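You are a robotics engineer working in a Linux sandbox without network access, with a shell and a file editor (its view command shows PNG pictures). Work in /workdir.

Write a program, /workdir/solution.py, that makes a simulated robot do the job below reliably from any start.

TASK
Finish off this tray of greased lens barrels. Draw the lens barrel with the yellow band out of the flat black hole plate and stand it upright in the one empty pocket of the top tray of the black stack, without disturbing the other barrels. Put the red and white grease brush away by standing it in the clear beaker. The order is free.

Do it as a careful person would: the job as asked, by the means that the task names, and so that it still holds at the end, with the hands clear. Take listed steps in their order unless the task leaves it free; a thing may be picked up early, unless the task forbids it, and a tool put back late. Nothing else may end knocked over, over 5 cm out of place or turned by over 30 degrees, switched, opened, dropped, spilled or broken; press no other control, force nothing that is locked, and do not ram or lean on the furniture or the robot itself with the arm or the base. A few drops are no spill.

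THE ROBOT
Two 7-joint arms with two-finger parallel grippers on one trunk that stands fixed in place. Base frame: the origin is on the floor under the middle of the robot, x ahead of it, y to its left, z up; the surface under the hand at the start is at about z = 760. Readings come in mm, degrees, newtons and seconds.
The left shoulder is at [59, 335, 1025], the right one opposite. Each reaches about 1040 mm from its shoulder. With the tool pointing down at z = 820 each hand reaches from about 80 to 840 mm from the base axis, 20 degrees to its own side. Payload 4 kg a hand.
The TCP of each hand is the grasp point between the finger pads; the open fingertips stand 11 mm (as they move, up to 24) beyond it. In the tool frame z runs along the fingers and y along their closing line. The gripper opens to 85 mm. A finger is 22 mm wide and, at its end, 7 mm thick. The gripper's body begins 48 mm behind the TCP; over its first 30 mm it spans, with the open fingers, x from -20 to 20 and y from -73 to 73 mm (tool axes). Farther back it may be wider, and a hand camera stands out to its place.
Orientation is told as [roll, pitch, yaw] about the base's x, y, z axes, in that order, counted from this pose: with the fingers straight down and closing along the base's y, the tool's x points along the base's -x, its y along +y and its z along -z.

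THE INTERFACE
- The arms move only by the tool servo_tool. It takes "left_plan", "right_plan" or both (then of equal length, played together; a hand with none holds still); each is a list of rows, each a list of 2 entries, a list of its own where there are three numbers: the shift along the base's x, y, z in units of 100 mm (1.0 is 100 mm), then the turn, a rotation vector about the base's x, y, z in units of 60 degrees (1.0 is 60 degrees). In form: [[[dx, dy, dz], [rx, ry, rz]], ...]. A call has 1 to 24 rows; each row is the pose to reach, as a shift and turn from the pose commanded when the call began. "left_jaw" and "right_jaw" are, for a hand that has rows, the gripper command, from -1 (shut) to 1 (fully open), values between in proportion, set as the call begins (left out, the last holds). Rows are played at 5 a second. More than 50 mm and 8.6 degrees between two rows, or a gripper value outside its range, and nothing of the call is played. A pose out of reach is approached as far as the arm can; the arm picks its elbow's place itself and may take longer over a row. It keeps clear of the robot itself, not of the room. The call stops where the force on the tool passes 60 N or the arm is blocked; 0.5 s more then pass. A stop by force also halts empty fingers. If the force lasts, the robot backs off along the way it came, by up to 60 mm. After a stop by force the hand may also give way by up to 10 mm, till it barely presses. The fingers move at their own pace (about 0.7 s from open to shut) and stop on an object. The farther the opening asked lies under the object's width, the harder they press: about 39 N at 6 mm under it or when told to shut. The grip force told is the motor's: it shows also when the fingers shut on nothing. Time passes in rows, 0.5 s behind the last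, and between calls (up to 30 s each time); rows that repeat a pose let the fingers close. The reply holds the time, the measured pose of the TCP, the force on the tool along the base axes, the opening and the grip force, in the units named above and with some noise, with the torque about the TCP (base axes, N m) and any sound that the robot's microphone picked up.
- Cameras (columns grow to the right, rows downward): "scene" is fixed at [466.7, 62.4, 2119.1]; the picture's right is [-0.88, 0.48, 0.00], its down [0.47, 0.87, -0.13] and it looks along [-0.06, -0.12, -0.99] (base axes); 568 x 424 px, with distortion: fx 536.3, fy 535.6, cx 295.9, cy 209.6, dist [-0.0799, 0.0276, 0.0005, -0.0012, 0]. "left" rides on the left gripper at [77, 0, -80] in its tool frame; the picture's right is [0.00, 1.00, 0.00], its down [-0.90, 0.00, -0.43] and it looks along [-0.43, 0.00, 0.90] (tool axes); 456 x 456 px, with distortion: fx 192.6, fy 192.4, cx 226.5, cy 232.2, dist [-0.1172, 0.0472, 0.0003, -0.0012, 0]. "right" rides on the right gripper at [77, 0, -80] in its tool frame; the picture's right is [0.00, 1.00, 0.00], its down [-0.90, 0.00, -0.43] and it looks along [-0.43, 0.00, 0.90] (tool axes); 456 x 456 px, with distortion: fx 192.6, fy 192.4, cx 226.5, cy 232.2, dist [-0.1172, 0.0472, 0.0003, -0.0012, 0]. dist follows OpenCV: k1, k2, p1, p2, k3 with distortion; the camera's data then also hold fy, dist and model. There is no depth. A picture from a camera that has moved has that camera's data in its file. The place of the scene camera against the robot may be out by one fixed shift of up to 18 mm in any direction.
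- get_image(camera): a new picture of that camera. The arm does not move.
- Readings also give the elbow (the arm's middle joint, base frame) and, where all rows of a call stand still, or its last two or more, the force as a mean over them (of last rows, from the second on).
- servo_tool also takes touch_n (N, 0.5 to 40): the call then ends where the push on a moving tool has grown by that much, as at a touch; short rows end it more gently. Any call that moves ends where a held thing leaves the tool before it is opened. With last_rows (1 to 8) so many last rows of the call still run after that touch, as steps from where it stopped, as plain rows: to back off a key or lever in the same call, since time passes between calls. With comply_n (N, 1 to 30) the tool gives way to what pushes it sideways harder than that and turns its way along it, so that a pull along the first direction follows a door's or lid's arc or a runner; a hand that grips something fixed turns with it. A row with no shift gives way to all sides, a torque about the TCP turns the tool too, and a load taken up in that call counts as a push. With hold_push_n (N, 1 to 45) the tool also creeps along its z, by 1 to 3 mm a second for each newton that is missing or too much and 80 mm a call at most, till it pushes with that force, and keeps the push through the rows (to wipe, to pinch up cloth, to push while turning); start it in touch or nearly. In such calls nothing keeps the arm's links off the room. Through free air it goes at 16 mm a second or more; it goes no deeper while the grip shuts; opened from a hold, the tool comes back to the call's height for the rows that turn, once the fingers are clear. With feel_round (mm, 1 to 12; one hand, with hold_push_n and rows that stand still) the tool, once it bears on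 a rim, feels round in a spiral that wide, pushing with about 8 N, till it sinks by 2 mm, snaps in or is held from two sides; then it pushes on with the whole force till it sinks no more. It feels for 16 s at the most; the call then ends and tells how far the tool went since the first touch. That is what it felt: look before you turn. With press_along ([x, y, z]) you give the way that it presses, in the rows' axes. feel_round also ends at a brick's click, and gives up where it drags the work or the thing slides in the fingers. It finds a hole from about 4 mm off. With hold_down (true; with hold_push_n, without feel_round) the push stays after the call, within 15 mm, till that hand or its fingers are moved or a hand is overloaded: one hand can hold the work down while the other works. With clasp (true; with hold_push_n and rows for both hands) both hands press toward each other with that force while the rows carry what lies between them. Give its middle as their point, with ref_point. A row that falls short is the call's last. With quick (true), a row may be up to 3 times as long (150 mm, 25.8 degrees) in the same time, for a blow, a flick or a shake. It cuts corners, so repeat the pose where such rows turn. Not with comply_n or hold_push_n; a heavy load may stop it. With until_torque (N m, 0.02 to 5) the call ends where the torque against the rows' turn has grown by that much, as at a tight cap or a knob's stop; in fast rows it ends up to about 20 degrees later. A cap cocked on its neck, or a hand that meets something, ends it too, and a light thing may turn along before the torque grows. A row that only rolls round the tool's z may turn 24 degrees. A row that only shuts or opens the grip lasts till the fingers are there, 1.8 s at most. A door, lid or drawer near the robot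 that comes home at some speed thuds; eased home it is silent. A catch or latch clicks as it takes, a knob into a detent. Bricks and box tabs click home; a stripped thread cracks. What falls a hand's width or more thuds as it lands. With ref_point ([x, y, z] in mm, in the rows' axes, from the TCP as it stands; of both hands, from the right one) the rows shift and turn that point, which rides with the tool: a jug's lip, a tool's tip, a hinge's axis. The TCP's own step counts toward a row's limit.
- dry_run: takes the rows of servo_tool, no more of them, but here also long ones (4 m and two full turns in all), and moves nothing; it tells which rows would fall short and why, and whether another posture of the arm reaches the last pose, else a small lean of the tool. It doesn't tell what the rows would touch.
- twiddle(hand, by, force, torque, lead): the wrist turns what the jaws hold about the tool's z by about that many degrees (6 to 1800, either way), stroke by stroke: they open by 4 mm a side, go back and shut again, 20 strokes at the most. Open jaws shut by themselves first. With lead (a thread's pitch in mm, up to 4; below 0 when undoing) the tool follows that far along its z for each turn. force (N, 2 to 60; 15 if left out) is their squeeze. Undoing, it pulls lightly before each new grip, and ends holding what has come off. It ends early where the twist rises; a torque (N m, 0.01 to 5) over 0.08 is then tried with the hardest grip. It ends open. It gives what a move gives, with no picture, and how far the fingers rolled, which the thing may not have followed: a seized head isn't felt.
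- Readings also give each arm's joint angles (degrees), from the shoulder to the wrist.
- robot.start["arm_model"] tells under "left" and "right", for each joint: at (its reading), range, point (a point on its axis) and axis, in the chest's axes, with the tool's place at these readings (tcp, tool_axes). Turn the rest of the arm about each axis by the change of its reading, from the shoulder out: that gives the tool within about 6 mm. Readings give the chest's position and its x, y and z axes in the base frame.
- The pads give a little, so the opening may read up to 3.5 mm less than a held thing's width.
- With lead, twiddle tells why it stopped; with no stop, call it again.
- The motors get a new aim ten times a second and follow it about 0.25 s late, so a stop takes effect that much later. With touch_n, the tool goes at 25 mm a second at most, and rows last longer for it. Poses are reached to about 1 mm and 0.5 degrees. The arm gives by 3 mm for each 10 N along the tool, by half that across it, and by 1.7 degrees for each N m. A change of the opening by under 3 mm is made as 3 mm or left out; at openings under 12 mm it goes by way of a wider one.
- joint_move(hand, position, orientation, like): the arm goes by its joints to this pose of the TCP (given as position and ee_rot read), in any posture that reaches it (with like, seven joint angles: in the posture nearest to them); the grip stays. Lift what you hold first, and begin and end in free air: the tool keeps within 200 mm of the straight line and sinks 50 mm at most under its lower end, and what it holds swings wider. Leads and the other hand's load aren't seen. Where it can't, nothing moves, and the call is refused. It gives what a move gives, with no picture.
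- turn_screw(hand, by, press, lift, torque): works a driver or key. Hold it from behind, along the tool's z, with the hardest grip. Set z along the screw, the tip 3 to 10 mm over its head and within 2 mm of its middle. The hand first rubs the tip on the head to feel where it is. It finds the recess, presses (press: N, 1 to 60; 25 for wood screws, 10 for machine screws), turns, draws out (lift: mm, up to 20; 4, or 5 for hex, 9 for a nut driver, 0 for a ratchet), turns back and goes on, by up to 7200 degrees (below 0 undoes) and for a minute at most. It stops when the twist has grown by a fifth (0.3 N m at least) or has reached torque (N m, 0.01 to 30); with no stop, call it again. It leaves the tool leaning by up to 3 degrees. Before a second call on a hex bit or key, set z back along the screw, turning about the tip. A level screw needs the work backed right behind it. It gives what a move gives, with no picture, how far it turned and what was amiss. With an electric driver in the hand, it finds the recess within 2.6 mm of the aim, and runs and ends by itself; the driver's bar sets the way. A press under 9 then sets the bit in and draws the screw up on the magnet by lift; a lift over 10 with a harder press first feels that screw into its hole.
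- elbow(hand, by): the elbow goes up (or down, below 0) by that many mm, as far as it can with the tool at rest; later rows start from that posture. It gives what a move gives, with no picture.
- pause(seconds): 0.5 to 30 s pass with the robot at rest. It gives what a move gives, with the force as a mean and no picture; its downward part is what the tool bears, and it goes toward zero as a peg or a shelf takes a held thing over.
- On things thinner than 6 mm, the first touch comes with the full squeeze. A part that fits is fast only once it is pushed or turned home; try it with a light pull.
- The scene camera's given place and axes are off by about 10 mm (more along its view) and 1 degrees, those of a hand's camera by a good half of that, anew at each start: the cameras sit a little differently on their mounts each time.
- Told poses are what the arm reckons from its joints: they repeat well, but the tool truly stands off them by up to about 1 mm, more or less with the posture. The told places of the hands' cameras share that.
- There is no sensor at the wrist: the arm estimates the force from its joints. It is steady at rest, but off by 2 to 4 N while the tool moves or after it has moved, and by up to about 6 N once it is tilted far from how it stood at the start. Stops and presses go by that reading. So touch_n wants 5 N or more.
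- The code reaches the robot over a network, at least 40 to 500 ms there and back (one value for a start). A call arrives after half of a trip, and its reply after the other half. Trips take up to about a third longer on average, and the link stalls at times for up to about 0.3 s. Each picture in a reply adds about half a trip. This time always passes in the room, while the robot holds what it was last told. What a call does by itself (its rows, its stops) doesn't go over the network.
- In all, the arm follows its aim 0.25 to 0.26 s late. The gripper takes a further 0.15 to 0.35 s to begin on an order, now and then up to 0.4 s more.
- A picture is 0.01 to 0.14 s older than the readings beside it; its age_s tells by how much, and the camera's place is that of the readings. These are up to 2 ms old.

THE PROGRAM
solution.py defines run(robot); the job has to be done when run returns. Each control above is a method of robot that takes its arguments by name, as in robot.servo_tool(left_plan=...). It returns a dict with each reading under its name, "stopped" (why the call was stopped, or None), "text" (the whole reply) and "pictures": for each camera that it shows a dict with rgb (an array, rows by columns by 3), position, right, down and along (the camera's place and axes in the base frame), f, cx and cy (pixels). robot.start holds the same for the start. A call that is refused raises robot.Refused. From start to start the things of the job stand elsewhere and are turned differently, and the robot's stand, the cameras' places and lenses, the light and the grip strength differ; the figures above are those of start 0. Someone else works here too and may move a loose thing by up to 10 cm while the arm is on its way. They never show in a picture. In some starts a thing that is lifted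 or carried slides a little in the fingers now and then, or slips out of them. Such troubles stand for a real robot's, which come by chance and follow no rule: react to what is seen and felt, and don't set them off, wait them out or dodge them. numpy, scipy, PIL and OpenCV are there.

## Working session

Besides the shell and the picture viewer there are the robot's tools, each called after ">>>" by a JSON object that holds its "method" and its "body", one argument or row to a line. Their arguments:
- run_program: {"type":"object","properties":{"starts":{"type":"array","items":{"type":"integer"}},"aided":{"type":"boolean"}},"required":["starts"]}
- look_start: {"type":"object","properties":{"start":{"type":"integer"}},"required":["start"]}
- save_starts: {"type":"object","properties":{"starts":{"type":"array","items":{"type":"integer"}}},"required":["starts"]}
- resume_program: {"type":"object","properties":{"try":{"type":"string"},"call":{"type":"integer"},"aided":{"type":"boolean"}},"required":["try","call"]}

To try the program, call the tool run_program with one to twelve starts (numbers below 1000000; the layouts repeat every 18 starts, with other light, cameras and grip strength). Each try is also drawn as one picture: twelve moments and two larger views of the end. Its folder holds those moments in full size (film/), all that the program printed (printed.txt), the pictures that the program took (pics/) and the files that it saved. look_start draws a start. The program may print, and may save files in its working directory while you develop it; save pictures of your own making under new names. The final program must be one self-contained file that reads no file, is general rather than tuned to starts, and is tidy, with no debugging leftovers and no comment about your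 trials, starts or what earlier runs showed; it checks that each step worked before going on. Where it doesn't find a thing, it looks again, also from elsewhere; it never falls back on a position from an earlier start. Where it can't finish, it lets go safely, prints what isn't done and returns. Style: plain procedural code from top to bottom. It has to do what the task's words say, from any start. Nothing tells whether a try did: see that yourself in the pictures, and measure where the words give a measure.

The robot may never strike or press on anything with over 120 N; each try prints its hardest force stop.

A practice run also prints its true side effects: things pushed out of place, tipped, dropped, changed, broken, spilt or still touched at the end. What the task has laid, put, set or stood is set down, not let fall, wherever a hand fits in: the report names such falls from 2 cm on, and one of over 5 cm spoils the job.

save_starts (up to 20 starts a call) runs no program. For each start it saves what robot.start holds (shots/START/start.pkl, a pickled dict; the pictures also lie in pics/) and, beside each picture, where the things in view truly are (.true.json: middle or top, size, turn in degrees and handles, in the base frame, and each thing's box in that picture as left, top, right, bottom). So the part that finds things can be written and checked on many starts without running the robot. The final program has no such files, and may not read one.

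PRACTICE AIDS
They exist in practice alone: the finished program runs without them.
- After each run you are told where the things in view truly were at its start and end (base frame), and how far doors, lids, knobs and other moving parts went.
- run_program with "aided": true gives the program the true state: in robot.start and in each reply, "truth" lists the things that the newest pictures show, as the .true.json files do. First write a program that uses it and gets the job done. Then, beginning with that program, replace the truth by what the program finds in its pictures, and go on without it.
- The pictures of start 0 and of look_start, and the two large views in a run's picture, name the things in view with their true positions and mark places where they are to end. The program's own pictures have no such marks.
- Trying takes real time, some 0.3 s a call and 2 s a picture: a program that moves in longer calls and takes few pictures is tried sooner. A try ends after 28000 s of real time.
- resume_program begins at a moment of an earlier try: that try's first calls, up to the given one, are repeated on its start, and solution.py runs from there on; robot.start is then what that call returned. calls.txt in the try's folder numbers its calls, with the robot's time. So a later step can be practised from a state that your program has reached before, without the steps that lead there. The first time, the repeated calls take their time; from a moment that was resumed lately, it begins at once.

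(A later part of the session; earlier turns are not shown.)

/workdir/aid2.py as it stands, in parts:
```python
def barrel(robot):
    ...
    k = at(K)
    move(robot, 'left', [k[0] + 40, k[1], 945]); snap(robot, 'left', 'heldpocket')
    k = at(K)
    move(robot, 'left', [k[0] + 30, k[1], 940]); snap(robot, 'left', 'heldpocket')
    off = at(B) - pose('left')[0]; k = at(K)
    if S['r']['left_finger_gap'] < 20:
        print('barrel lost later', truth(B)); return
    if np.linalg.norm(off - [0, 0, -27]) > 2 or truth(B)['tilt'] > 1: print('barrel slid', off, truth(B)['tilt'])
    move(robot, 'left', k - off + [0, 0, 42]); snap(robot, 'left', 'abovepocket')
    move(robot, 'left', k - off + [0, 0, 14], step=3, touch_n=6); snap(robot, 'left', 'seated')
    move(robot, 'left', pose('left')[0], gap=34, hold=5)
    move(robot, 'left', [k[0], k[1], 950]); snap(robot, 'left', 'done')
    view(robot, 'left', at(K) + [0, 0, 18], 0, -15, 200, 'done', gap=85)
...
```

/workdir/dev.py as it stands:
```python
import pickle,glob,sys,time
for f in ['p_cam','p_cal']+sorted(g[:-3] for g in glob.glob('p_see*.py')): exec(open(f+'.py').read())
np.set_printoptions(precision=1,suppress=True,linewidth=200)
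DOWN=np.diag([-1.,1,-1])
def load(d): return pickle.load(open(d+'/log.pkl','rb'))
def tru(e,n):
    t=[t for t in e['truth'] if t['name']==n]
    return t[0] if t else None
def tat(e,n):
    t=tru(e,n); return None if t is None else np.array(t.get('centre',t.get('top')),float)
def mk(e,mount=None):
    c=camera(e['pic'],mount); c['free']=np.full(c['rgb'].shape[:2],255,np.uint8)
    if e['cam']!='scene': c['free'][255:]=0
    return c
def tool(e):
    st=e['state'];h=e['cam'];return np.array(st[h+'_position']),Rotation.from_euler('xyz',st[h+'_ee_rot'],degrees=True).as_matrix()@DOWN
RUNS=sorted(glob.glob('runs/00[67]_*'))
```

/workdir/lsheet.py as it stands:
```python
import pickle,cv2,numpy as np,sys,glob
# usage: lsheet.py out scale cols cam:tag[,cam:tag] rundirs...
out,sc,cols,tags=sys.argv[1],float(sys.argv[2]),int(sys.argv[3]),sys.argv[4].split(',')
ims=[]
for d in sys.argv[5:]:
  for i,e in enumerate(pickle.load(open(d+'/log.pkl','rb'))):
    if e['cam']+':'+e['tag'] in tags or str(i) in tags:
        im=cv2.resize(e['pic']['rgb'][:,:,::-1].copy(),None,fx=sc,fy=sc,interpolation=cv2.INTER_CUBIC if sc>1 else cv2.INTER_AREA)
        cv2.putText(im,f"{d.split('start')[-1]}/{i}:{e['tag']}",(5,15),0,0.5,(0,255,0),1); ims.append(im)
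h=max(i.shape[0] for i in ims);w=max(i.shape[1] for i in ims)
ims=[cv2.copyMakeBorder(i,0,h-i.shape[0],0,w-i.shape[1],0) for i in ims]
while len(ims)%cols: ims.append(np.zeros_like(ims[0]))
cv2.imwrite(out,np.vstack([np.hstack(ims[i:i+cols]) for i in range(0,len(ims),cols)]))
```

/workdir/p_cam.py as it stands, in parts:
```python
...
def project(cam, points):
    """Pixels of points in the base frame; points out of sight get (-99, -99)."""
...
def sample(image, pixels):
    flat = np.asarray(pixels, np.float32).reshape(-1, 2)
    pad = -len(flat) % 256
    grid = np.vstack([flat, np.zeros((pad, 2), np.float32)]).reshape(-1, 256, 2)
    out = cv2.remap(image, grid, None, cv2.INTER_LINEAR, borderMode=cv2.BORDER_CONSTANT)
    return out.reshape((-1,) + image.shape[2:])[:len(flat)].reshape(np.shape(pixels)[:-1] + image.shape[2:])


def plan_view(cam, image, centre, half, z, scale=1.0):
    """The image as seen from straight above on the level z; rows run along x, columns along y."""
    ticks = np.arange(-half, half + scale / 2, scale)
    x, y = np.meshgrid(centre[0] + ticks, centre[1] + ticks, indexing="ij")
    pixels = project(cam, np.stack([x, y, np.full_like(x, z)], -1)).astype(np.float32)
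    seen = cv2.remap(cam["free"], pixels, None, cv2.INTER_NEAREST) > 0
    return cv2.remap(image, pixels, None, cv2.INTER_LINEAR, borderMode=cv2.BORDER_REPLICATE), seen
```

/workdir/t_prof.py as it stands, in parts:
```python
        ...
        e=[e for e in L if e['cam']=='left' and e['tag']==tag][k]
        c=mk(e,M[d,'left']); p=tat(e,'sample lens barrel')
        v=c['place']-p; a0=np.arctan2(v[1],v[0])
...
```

View /workdir/v/a.png

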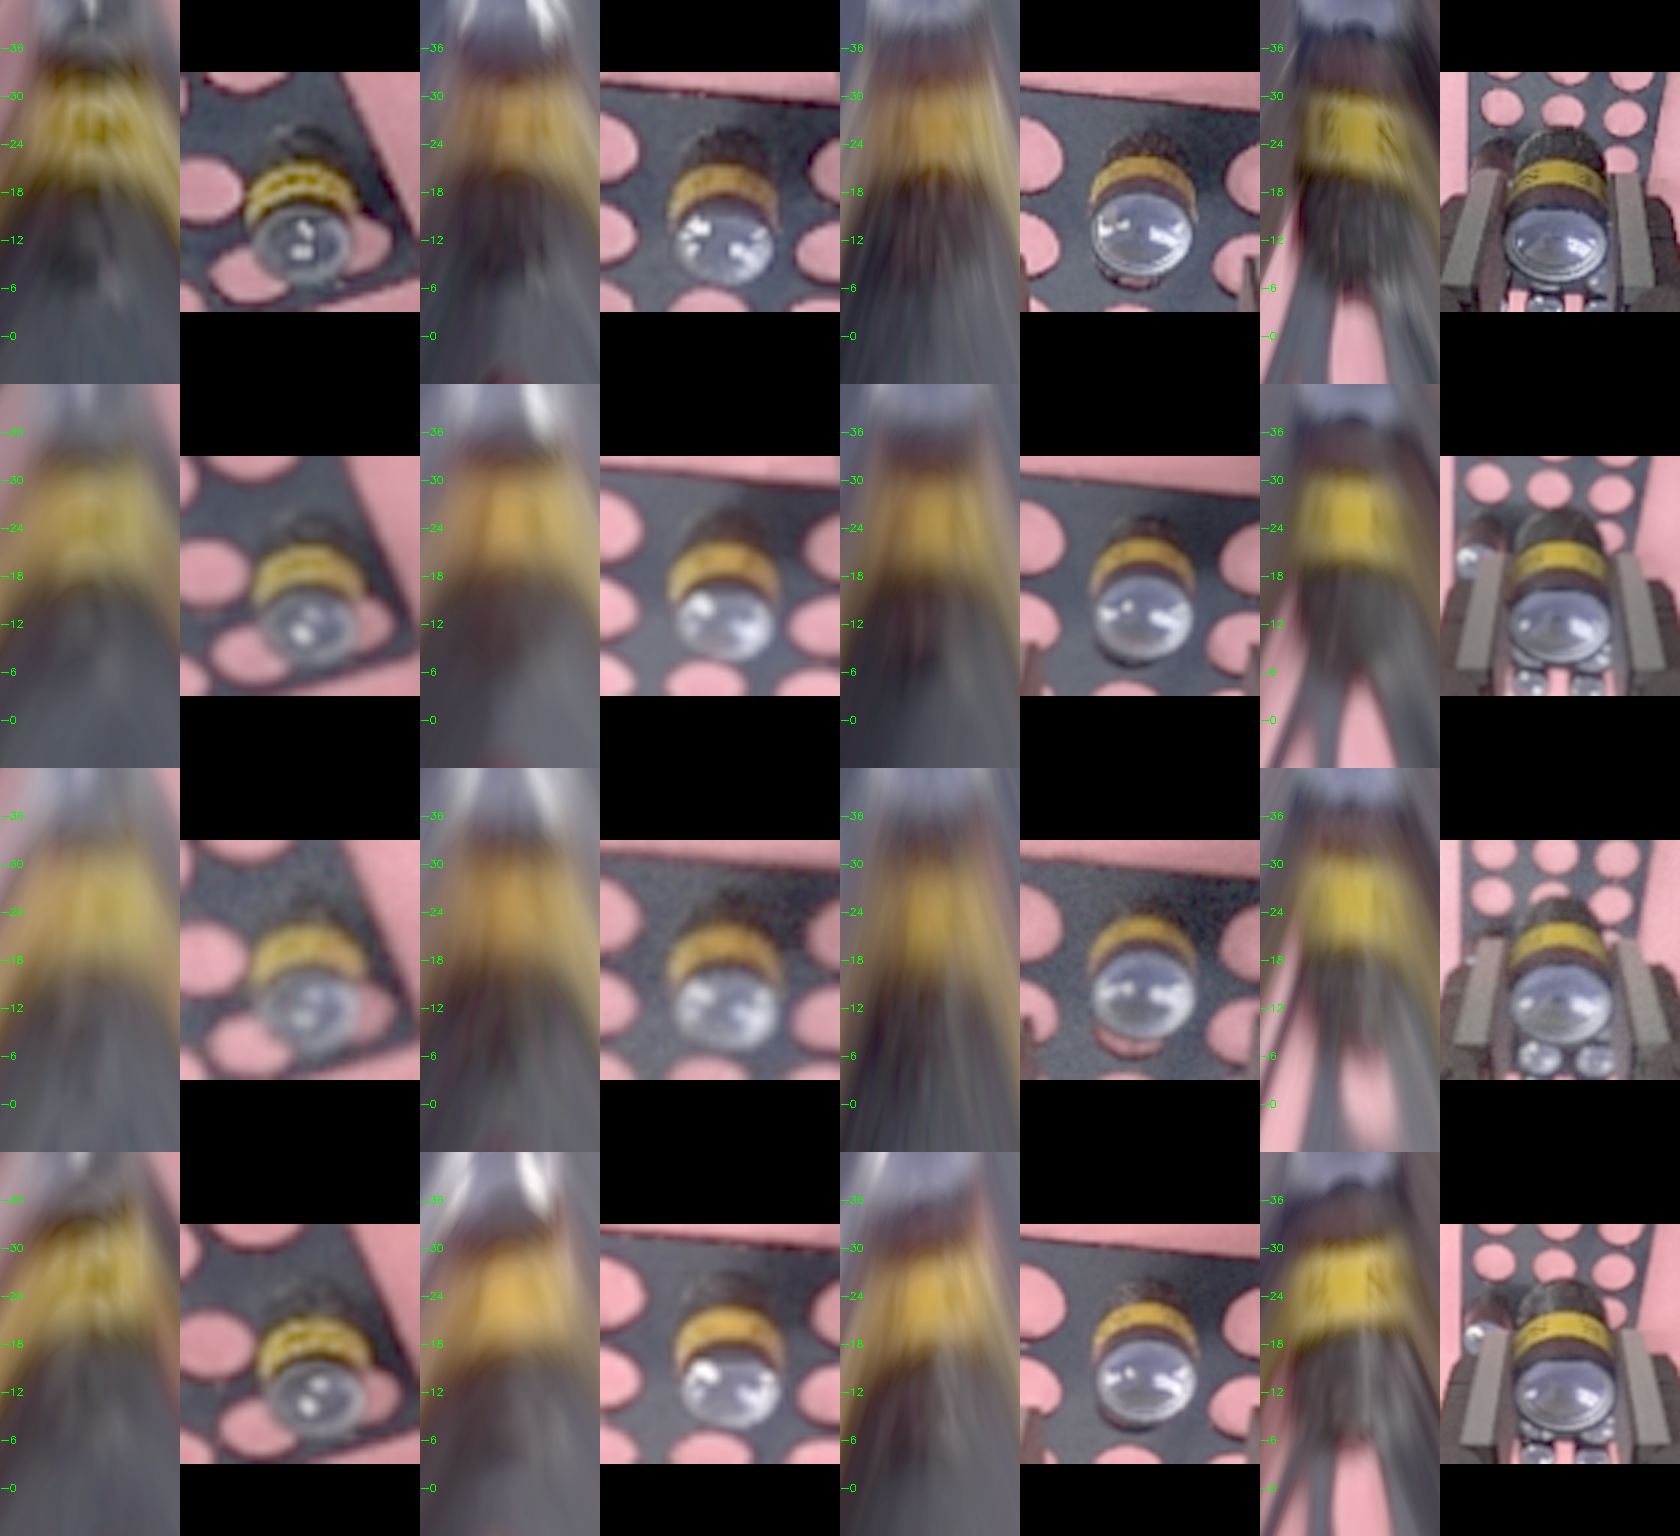

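View /workdir/v/b.png

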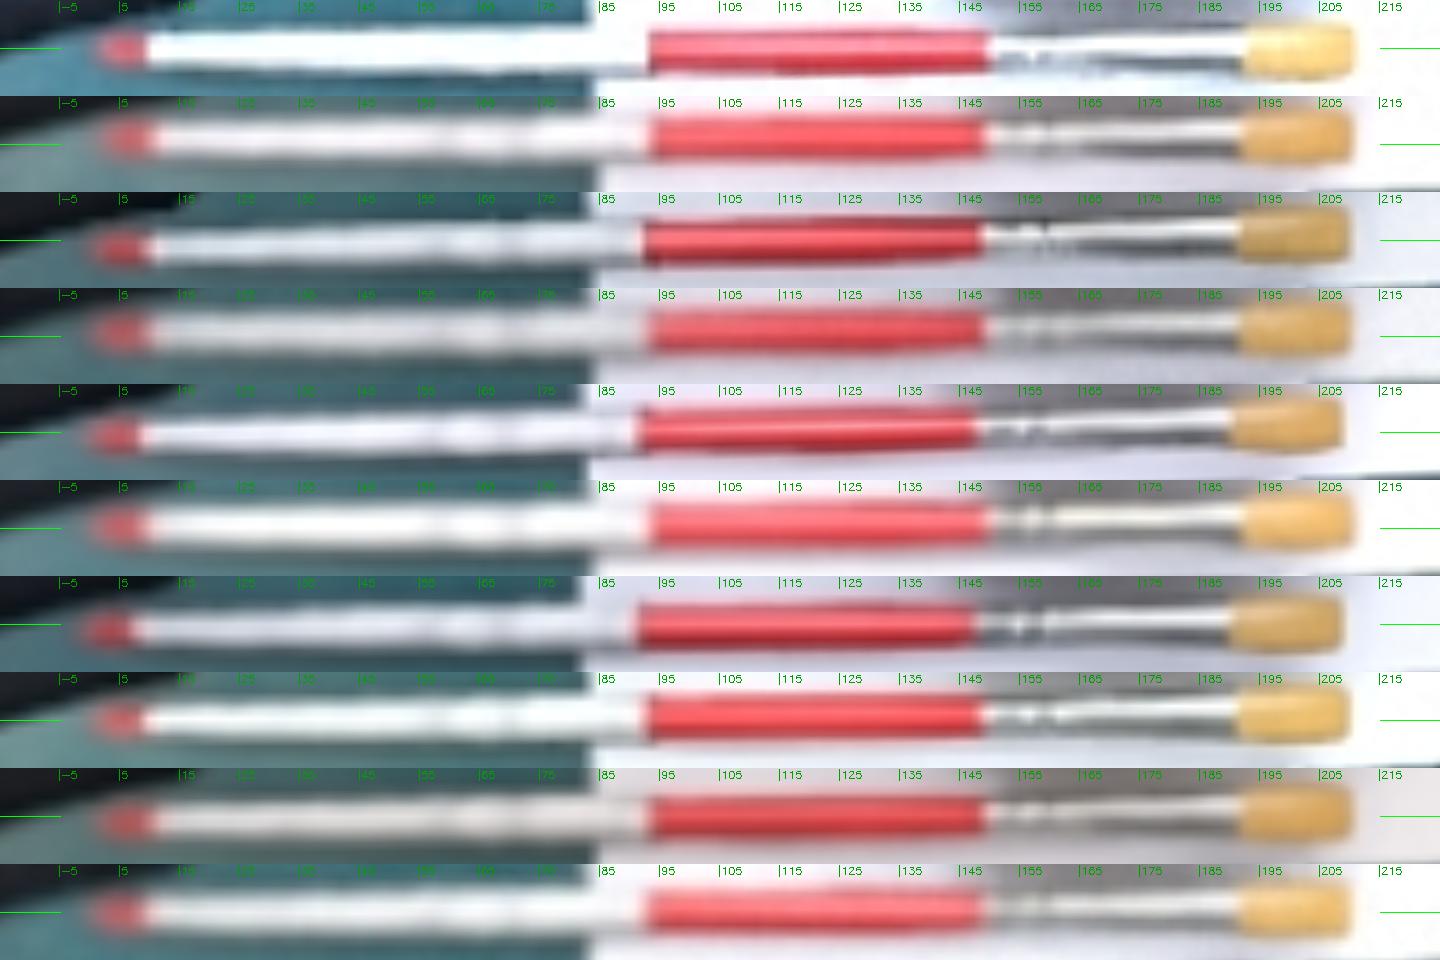

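```bash
cd /workdir
cat > t_plan2.py <<'E'
exec(open('dev.py').read())
M=pickle.load(open('mounts.pkl','rb'))
rows=[]
for d in RUNS[::2]:
    L=load(d); row=[]
    S=pickle.load(open(d+'/start.pkl','rb'))
    p=[tat(e,'beaker') for e in L if tat(e,'beaker') is not None][0]
    es=[dict(pic=S['pictures'][h],cam=h) for h in ('scene','right')]+[e for e in L if e['cam']=='right' and e['tag'] in ('beaker','heldbeaker','abovebeaker')][:5]+[e for e in L if e['cam']=='right' and e['tag']=='cal'][3:]
    while len(es)<8: es.append(es[-1])
    for e in es:
        c=mk(e,M.get((d,e['cam'])))
        im,_=plan_view(c,c['rgb'],p,54,855,0.5)
        im=cv2.normalize(im,None,0,255,cv2.NORM_MINMAX)
        im=(255*(im/255.)**0.8).astype(np.uint8)[:,:,::-1].copy()
        for a in range(0,360,45): cv2.circle(im,(int(round(108+2*35.5*np.cos(np.radians(a)))),int(round(108+2*35.5*np.sin(np.radians(a))))),1,(0,0,255),-1)
        row.append(im)
    rows.append(np.hstack(row))
cv2.imwrite('v/a.png',np.vstack(rows))
E
python t_plan2.py; python lsheet.py v/b.png 0.9 4 right:cal,right:beaker,right:over920,right:over825,right:held,right:heldbeaker,right:abovebeaker,right:seated,right:done runs/007_start302
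```

```text
(no output)
```

View /workdir/v/a.png

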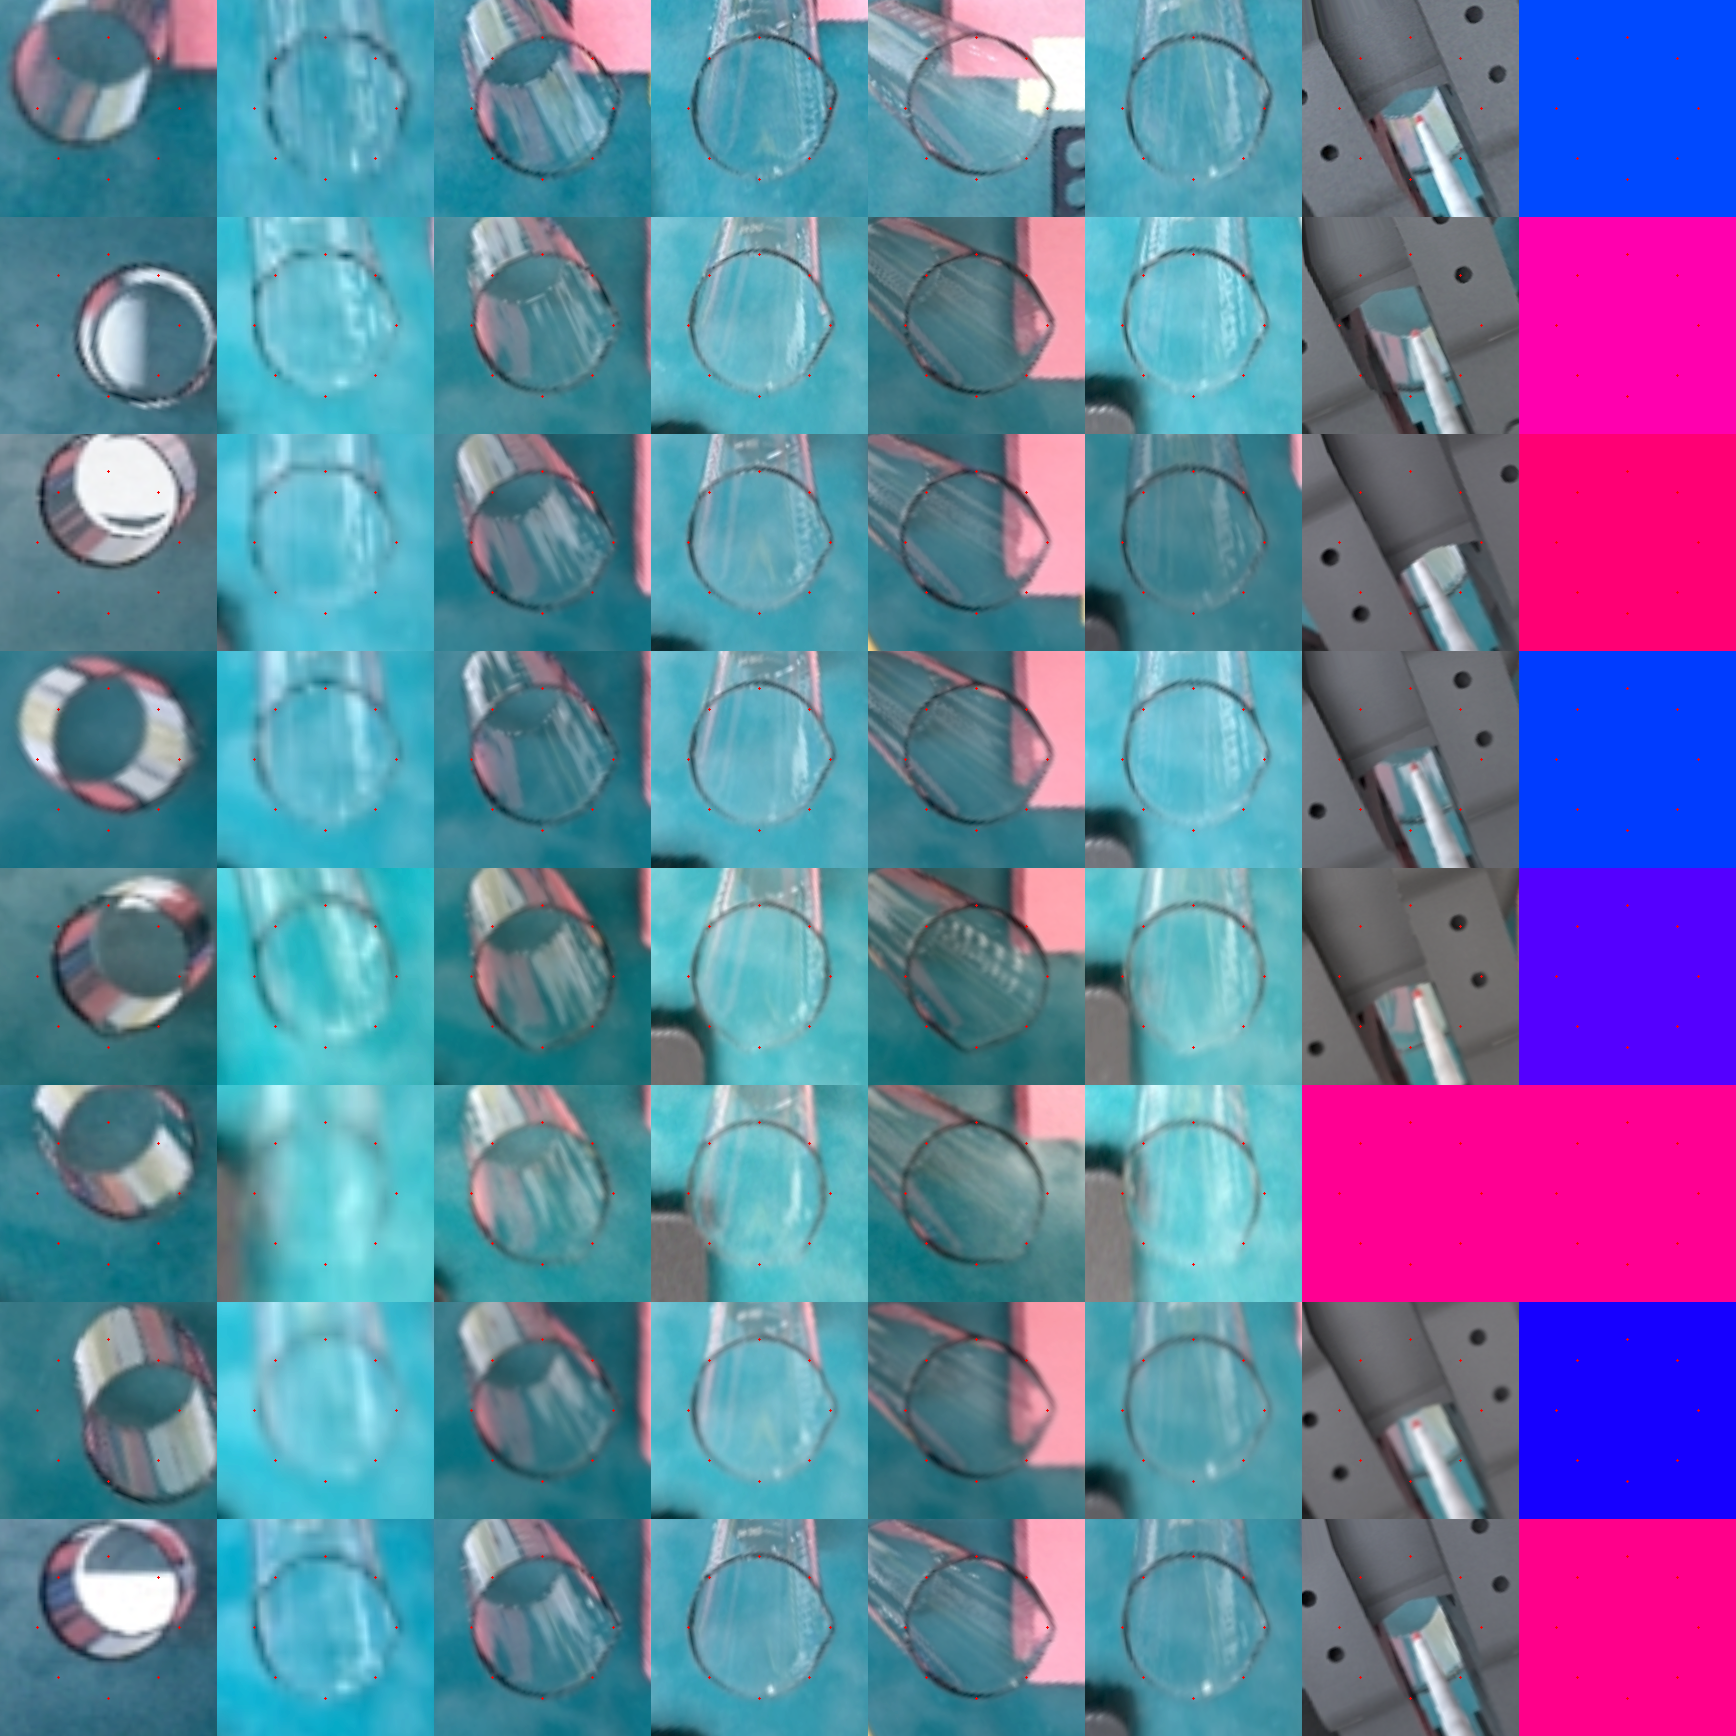

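View /workdir/v/b.png

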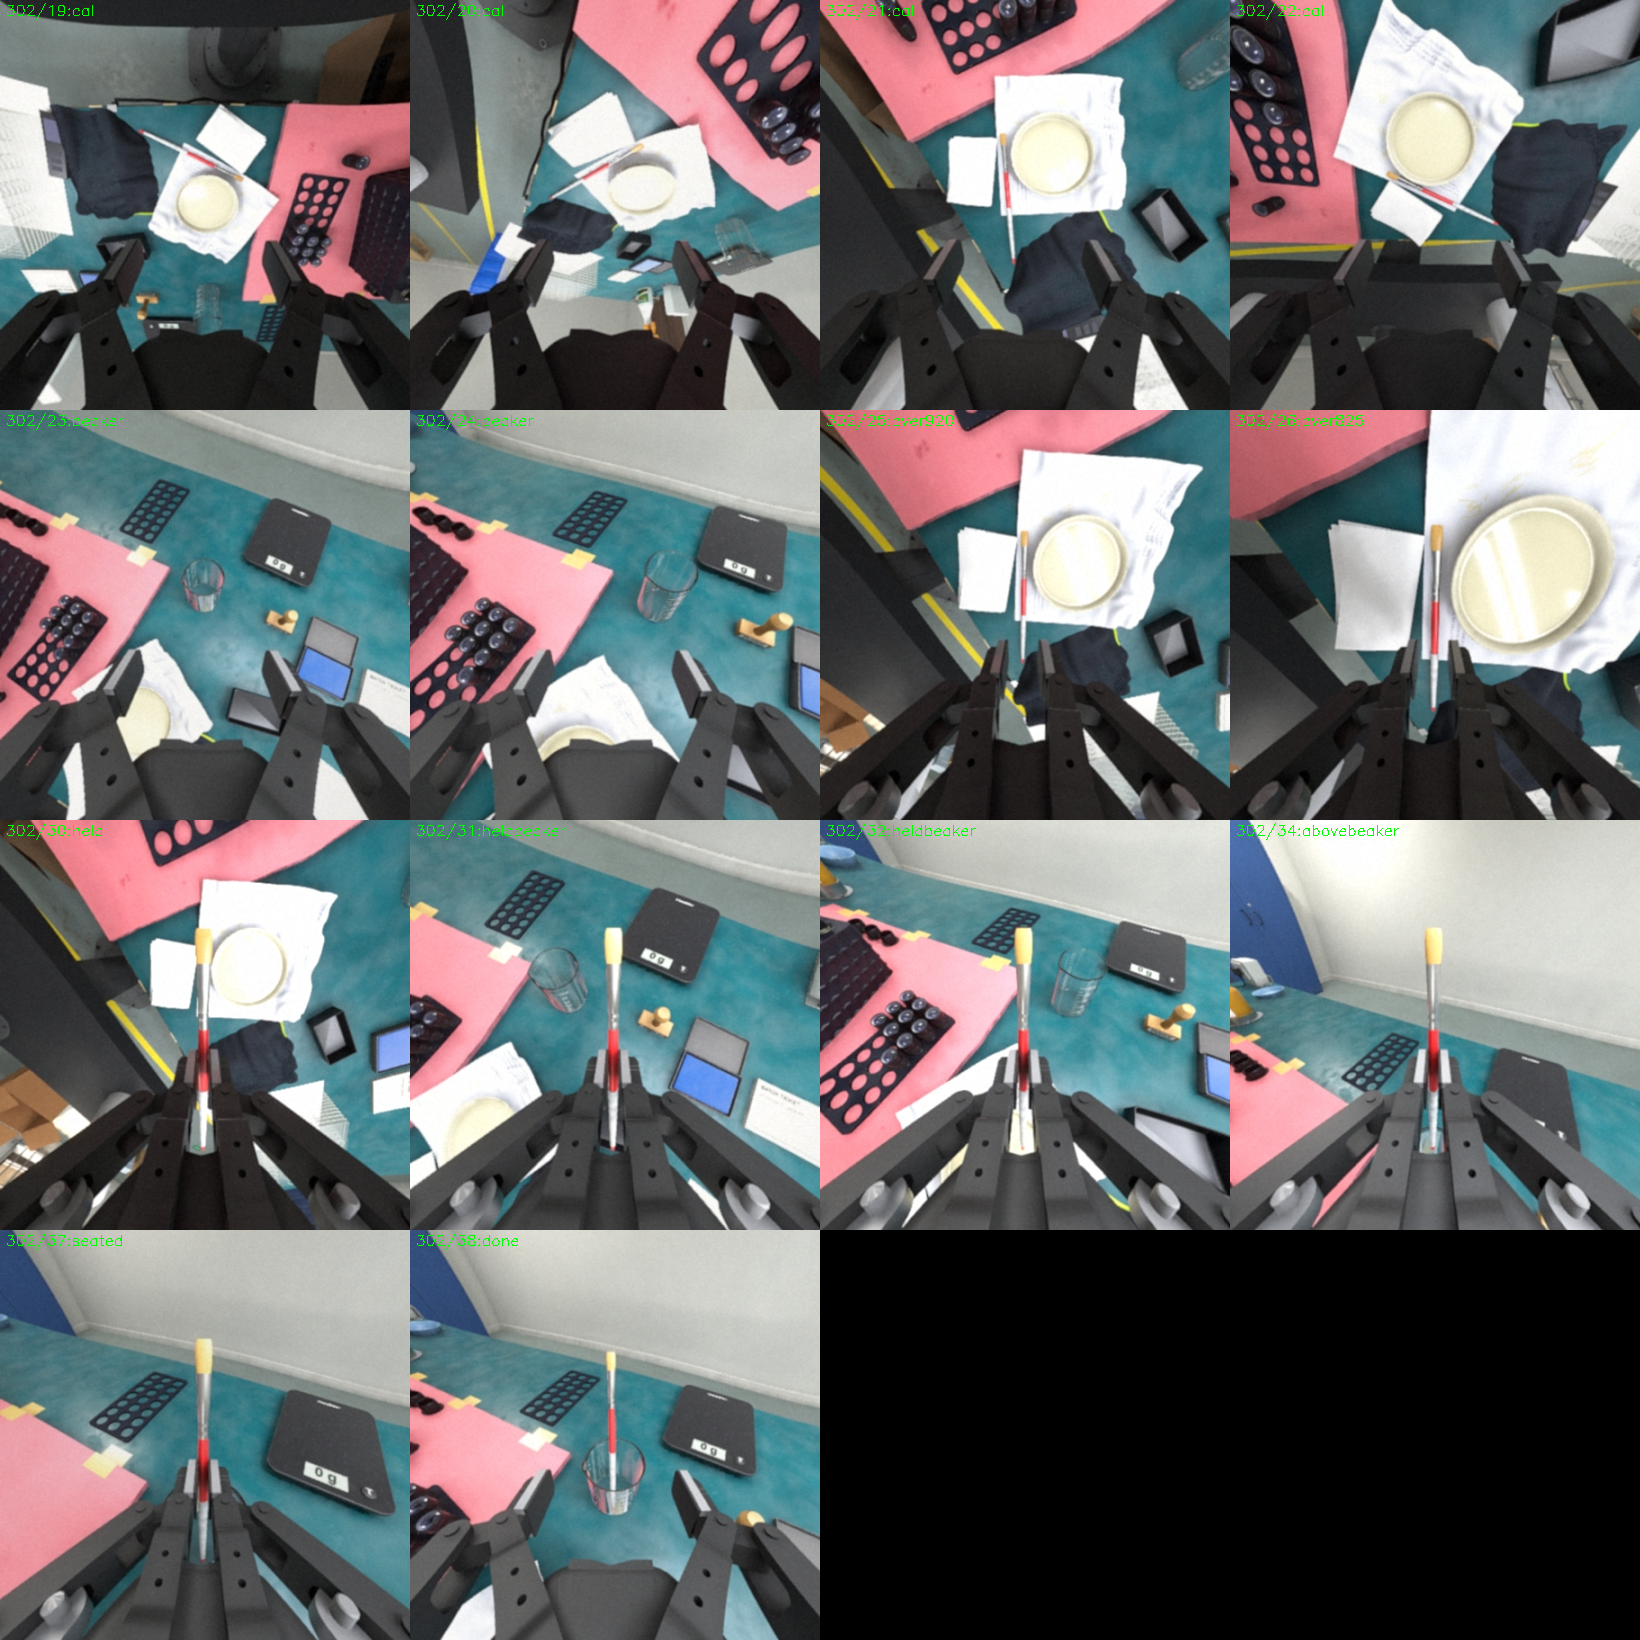

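```bash
cd /workdir && cat > t_grip.py <<'E'
exec(open('dev.py').read())
M=pickle.load(open('mounts.pkl','rb'))
rows=[]
for d in ['runs/007_start100','runs/006_start2','runs/007_start605']:
    L=load(d); row=[]
    for e in [e for e in L if e['cam']=='left' and e['tag'] in ('abovebeaker','done')]:
        if e['tag']=='done' and e is not [x for x in L if x['cam']=='left'][-1]: continue
        c=mk(e,M[d,'left']); st=e['state']
        p=np.array(st['right_position']);R=Rotation.from_euler('xyz',st['right_ee_rot'],degrees=True).as_matrix()@DOWN
        x,z=np.meshgrid(np.arange(130,-130,-0.5),np.arange(60,-340,-0.5),indexing='ij')
        P=p+x[...,None]*R[:,0]+z[...,None]*R[:,2]
        im=sample(c['rgb'],project(c,P)); im=(255*(im/255.)**0.6).astype(np.uint8)[:,:,::-1].copy()
        for zz in range(0,-340,-50):
            for xx in range(-100,101,50): cv2.circle(im,(int((60-zz)*2),int((130-xx)*2)),2,(0,0,255),-1)
        print(((c['place']-p)@R).round())
        row.append(im)
    rows.append(np.hstack(row))
cv2.imwrite('v/a.png',np.vstack(rows))
E
python t_grip.py; ls runs/007_start100 runs/007_start100/film; grep -l reach runs/00[67]*/log.txt
```

```text
[  35. -306.  -50.]
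[ 119. -305.  -38.]
[  86. -270.  -59.]
[ 181. -270.  -26.]
[  39. -309.  -29.]
[ 129. -308.  -19.]
runs/007_start100:
calls.txt
film
film.png
log.pkl
log.txt
pics
printed.txt
solution.py
start.pkl

runs/007_start100/film:
00_0s.png
01_14s.png
02_26s.png
03_40s.png
04_53s.png
05_65s.png
06_76s.png
07_90s.png
08_101s.png
09_108s.png
10_142s.png
11_142s.png
runs/006_start12/log.txt
runs/006_start5/log.txt
runs/006_start7/log.txt
runs/007_start504/log.txt
```

View /workdir/v/a.png

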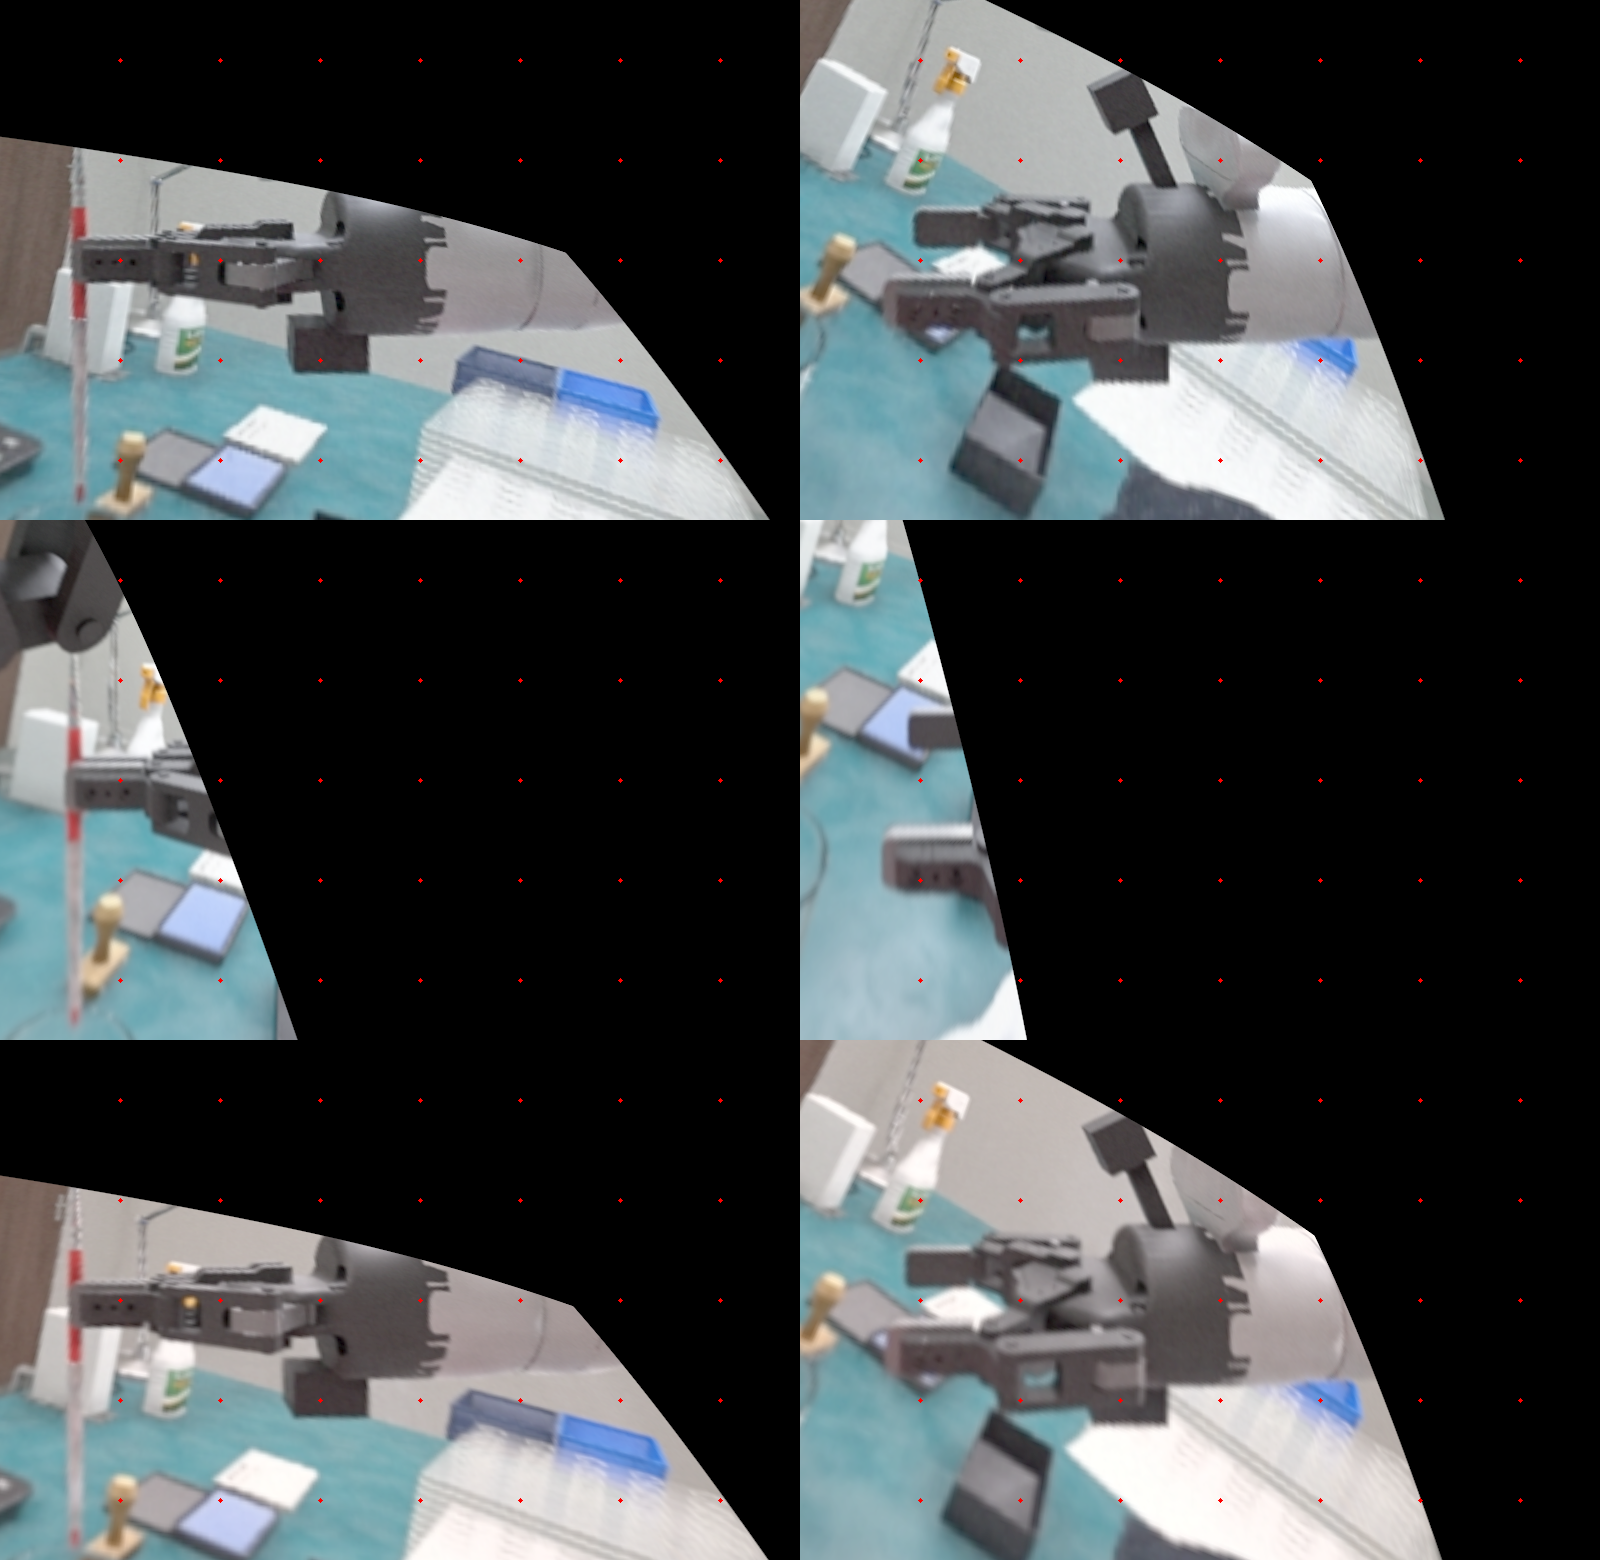

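```bash
cd /workdir
cat > t_col.py <<'E'
exec(open('dev.py').read())
M=pickle.load(open('mounts.pkl','rb'))
for d in RUNS:
    L=load(d)
    s=''
    for tag in ['over950','over850','abovepocket']:
        es=[e for e in L if e['cam']=='left' and e['tag']==tag]
        if not es: continue
        e=es[0]
        c=mk(e,M[d,'left']); p=tat(e,'sample lens barrel')
        v=c['place']-p; a0=np.arctan2(v[1],v[0])
        def ring(r,h,w):
            a=np.radians(np.arange(-w,w+1,10.))+a0
            return np.median(sample(c['rgb'],project(c,p+np.stack([r*np.cos(a),r*np.sin(a),a*0+h-18],-1))),0).astype(int)
        s+=f" | band{ring(12,25,50)} body{ring(12,10,40)} lens{ring(6,36,180)} p90 {np.percentile(c['rgb'][:250].max(2),90):.0f}"
    print(d[9:].ljust(9),s.replace('  ',' '))
E
python t_col.py
```

```text
start12    | band[101 68 59] body[49 33 32] lens[ 78 84 114] p90 255 | band[122 86 38] body[21 18 22] lens[61 64 93] p90 253 | band[95 80 24] body[18 19 23] lens[55 58 85] p90 254
start14    | band[112 90 59] body[32 26 28] lens[61 64 89] p90 236 | band[119 88 30] body[22 17 21] lens[53 58 78] p90 237 | band[105 85 25] body[18 18 21] lens[52 55 76] p90 231
start15    | band[64 55 46] body[35 25 23] lens[65 69 92] p90 207 | band[84 62 25] body[16 11 15] lens[56 59 79] p90 211 | band[77 61 18] body[13 15 16] lens[48 53 78] p90 212
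start2     | band[91 62 40] body[39 24 23] lens[ 78 76 101] p90 242 | band[101 69 23] body[21 14 17] lens[67 62 86] p90 222 | band[115 89 20] body[19 18 21] lens[64 67 91] p90 255
start5     | band[85 57 39] body[35 19 17] lens[63 65 86] p90 231 | band[88 58 18] body[17 11 13] lens[49 50 71] p90 210 | band[87 66 15] body[16 16 18] lens[50 52 72] p90 243
start7     | band[97 74 55] body[46 32 29] lens[ 73 77 105] p90 251 | band[114 85 30] body[26 19 22] lens[58 60 85] p90 237 | band[114 85 19] body[23 22 25] lens[55 56 83] p90 249
start100   | band[99 77 54] body[27 19 23] lens[58 61 87] p90 222 | band[101 72 25] body[20 14 17] lens[52 53 80] p90 228 | band[68 55 13] body[12 13 14] lens[43 45 66] p90 211
start1009  | band[99 71 44] body[30 19 20] lens[66 66 84] p90 237 | band[125 83 23] body[18 13 14] lens[57 55 75] p90 233 | band[97 74 16] body[15 14 13] lens[55 55 74] p90 234
start201   | band[129 98 68] body[39 27 28] lens[ 88 88 114] p90 255 | band[125 84 26] body[24 17 19] lens[65 64 81] p90 253 | band[101 79 17] body[19 17 17] lens[57 58 79] p90 238
start302   | band[96 75 58] body[61 46 33] lens[ 94 95 114] p90 238 | band[106 76 28] body[21 16 18] lens[63 64 87] p90 216 | band[120 90 22] body[20 19 21] lens[70 72 95] p90 244
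start403   | band[111 76 56] body[44 28 29] lens[ 97 98 125] p90 248 | band[126 83 27] body[26 17 20] lens[ 76 75 105] p90 254 | band[91 66 20] body[24 21 23] lens[ 71 72 100] p90 255
start504   | band[95 72 46] body[25 17 22] lens[ 69 73 100] p90 244 | band[107 74 22] body[17 12 14] lens[57 62 85] p90 226 | band[81 65 16] body[18 18 19] lens[57 59 86] p90 243
start605   | band[132 90 56] body[58 35 29] lens[83 78 99] p90 255 | band[140 96 32] body[32 24 25] lens[81 75 96] p90 255 | band[107 80 18] body[24 22 23] lens[55 52 74] p90 245
start706   | band[113 82 58] body[38 24 22] lens[64 65 85] p90 255 | band[106 78 28] body[22 14 17] lens[50 52 77] p90 232 | band[90 70 13] body[13 14 14] lens[49 50 72] p90 239
start807   | band[93 72 55] body[44 31 29] lens[ 71 78 108] p90 235 | band[121 83 32] body[22 16 20] lens[64 64 88] p90 229 | band[101 81 21] body[17 18 21] lens[49 54 82] p90 237
start908   | band[99 75 51] body[34 26 27] lens[67 68 91] p90 241 | band[110 76 23] body[19 12 15] lens[47 46 68] p90 215
```

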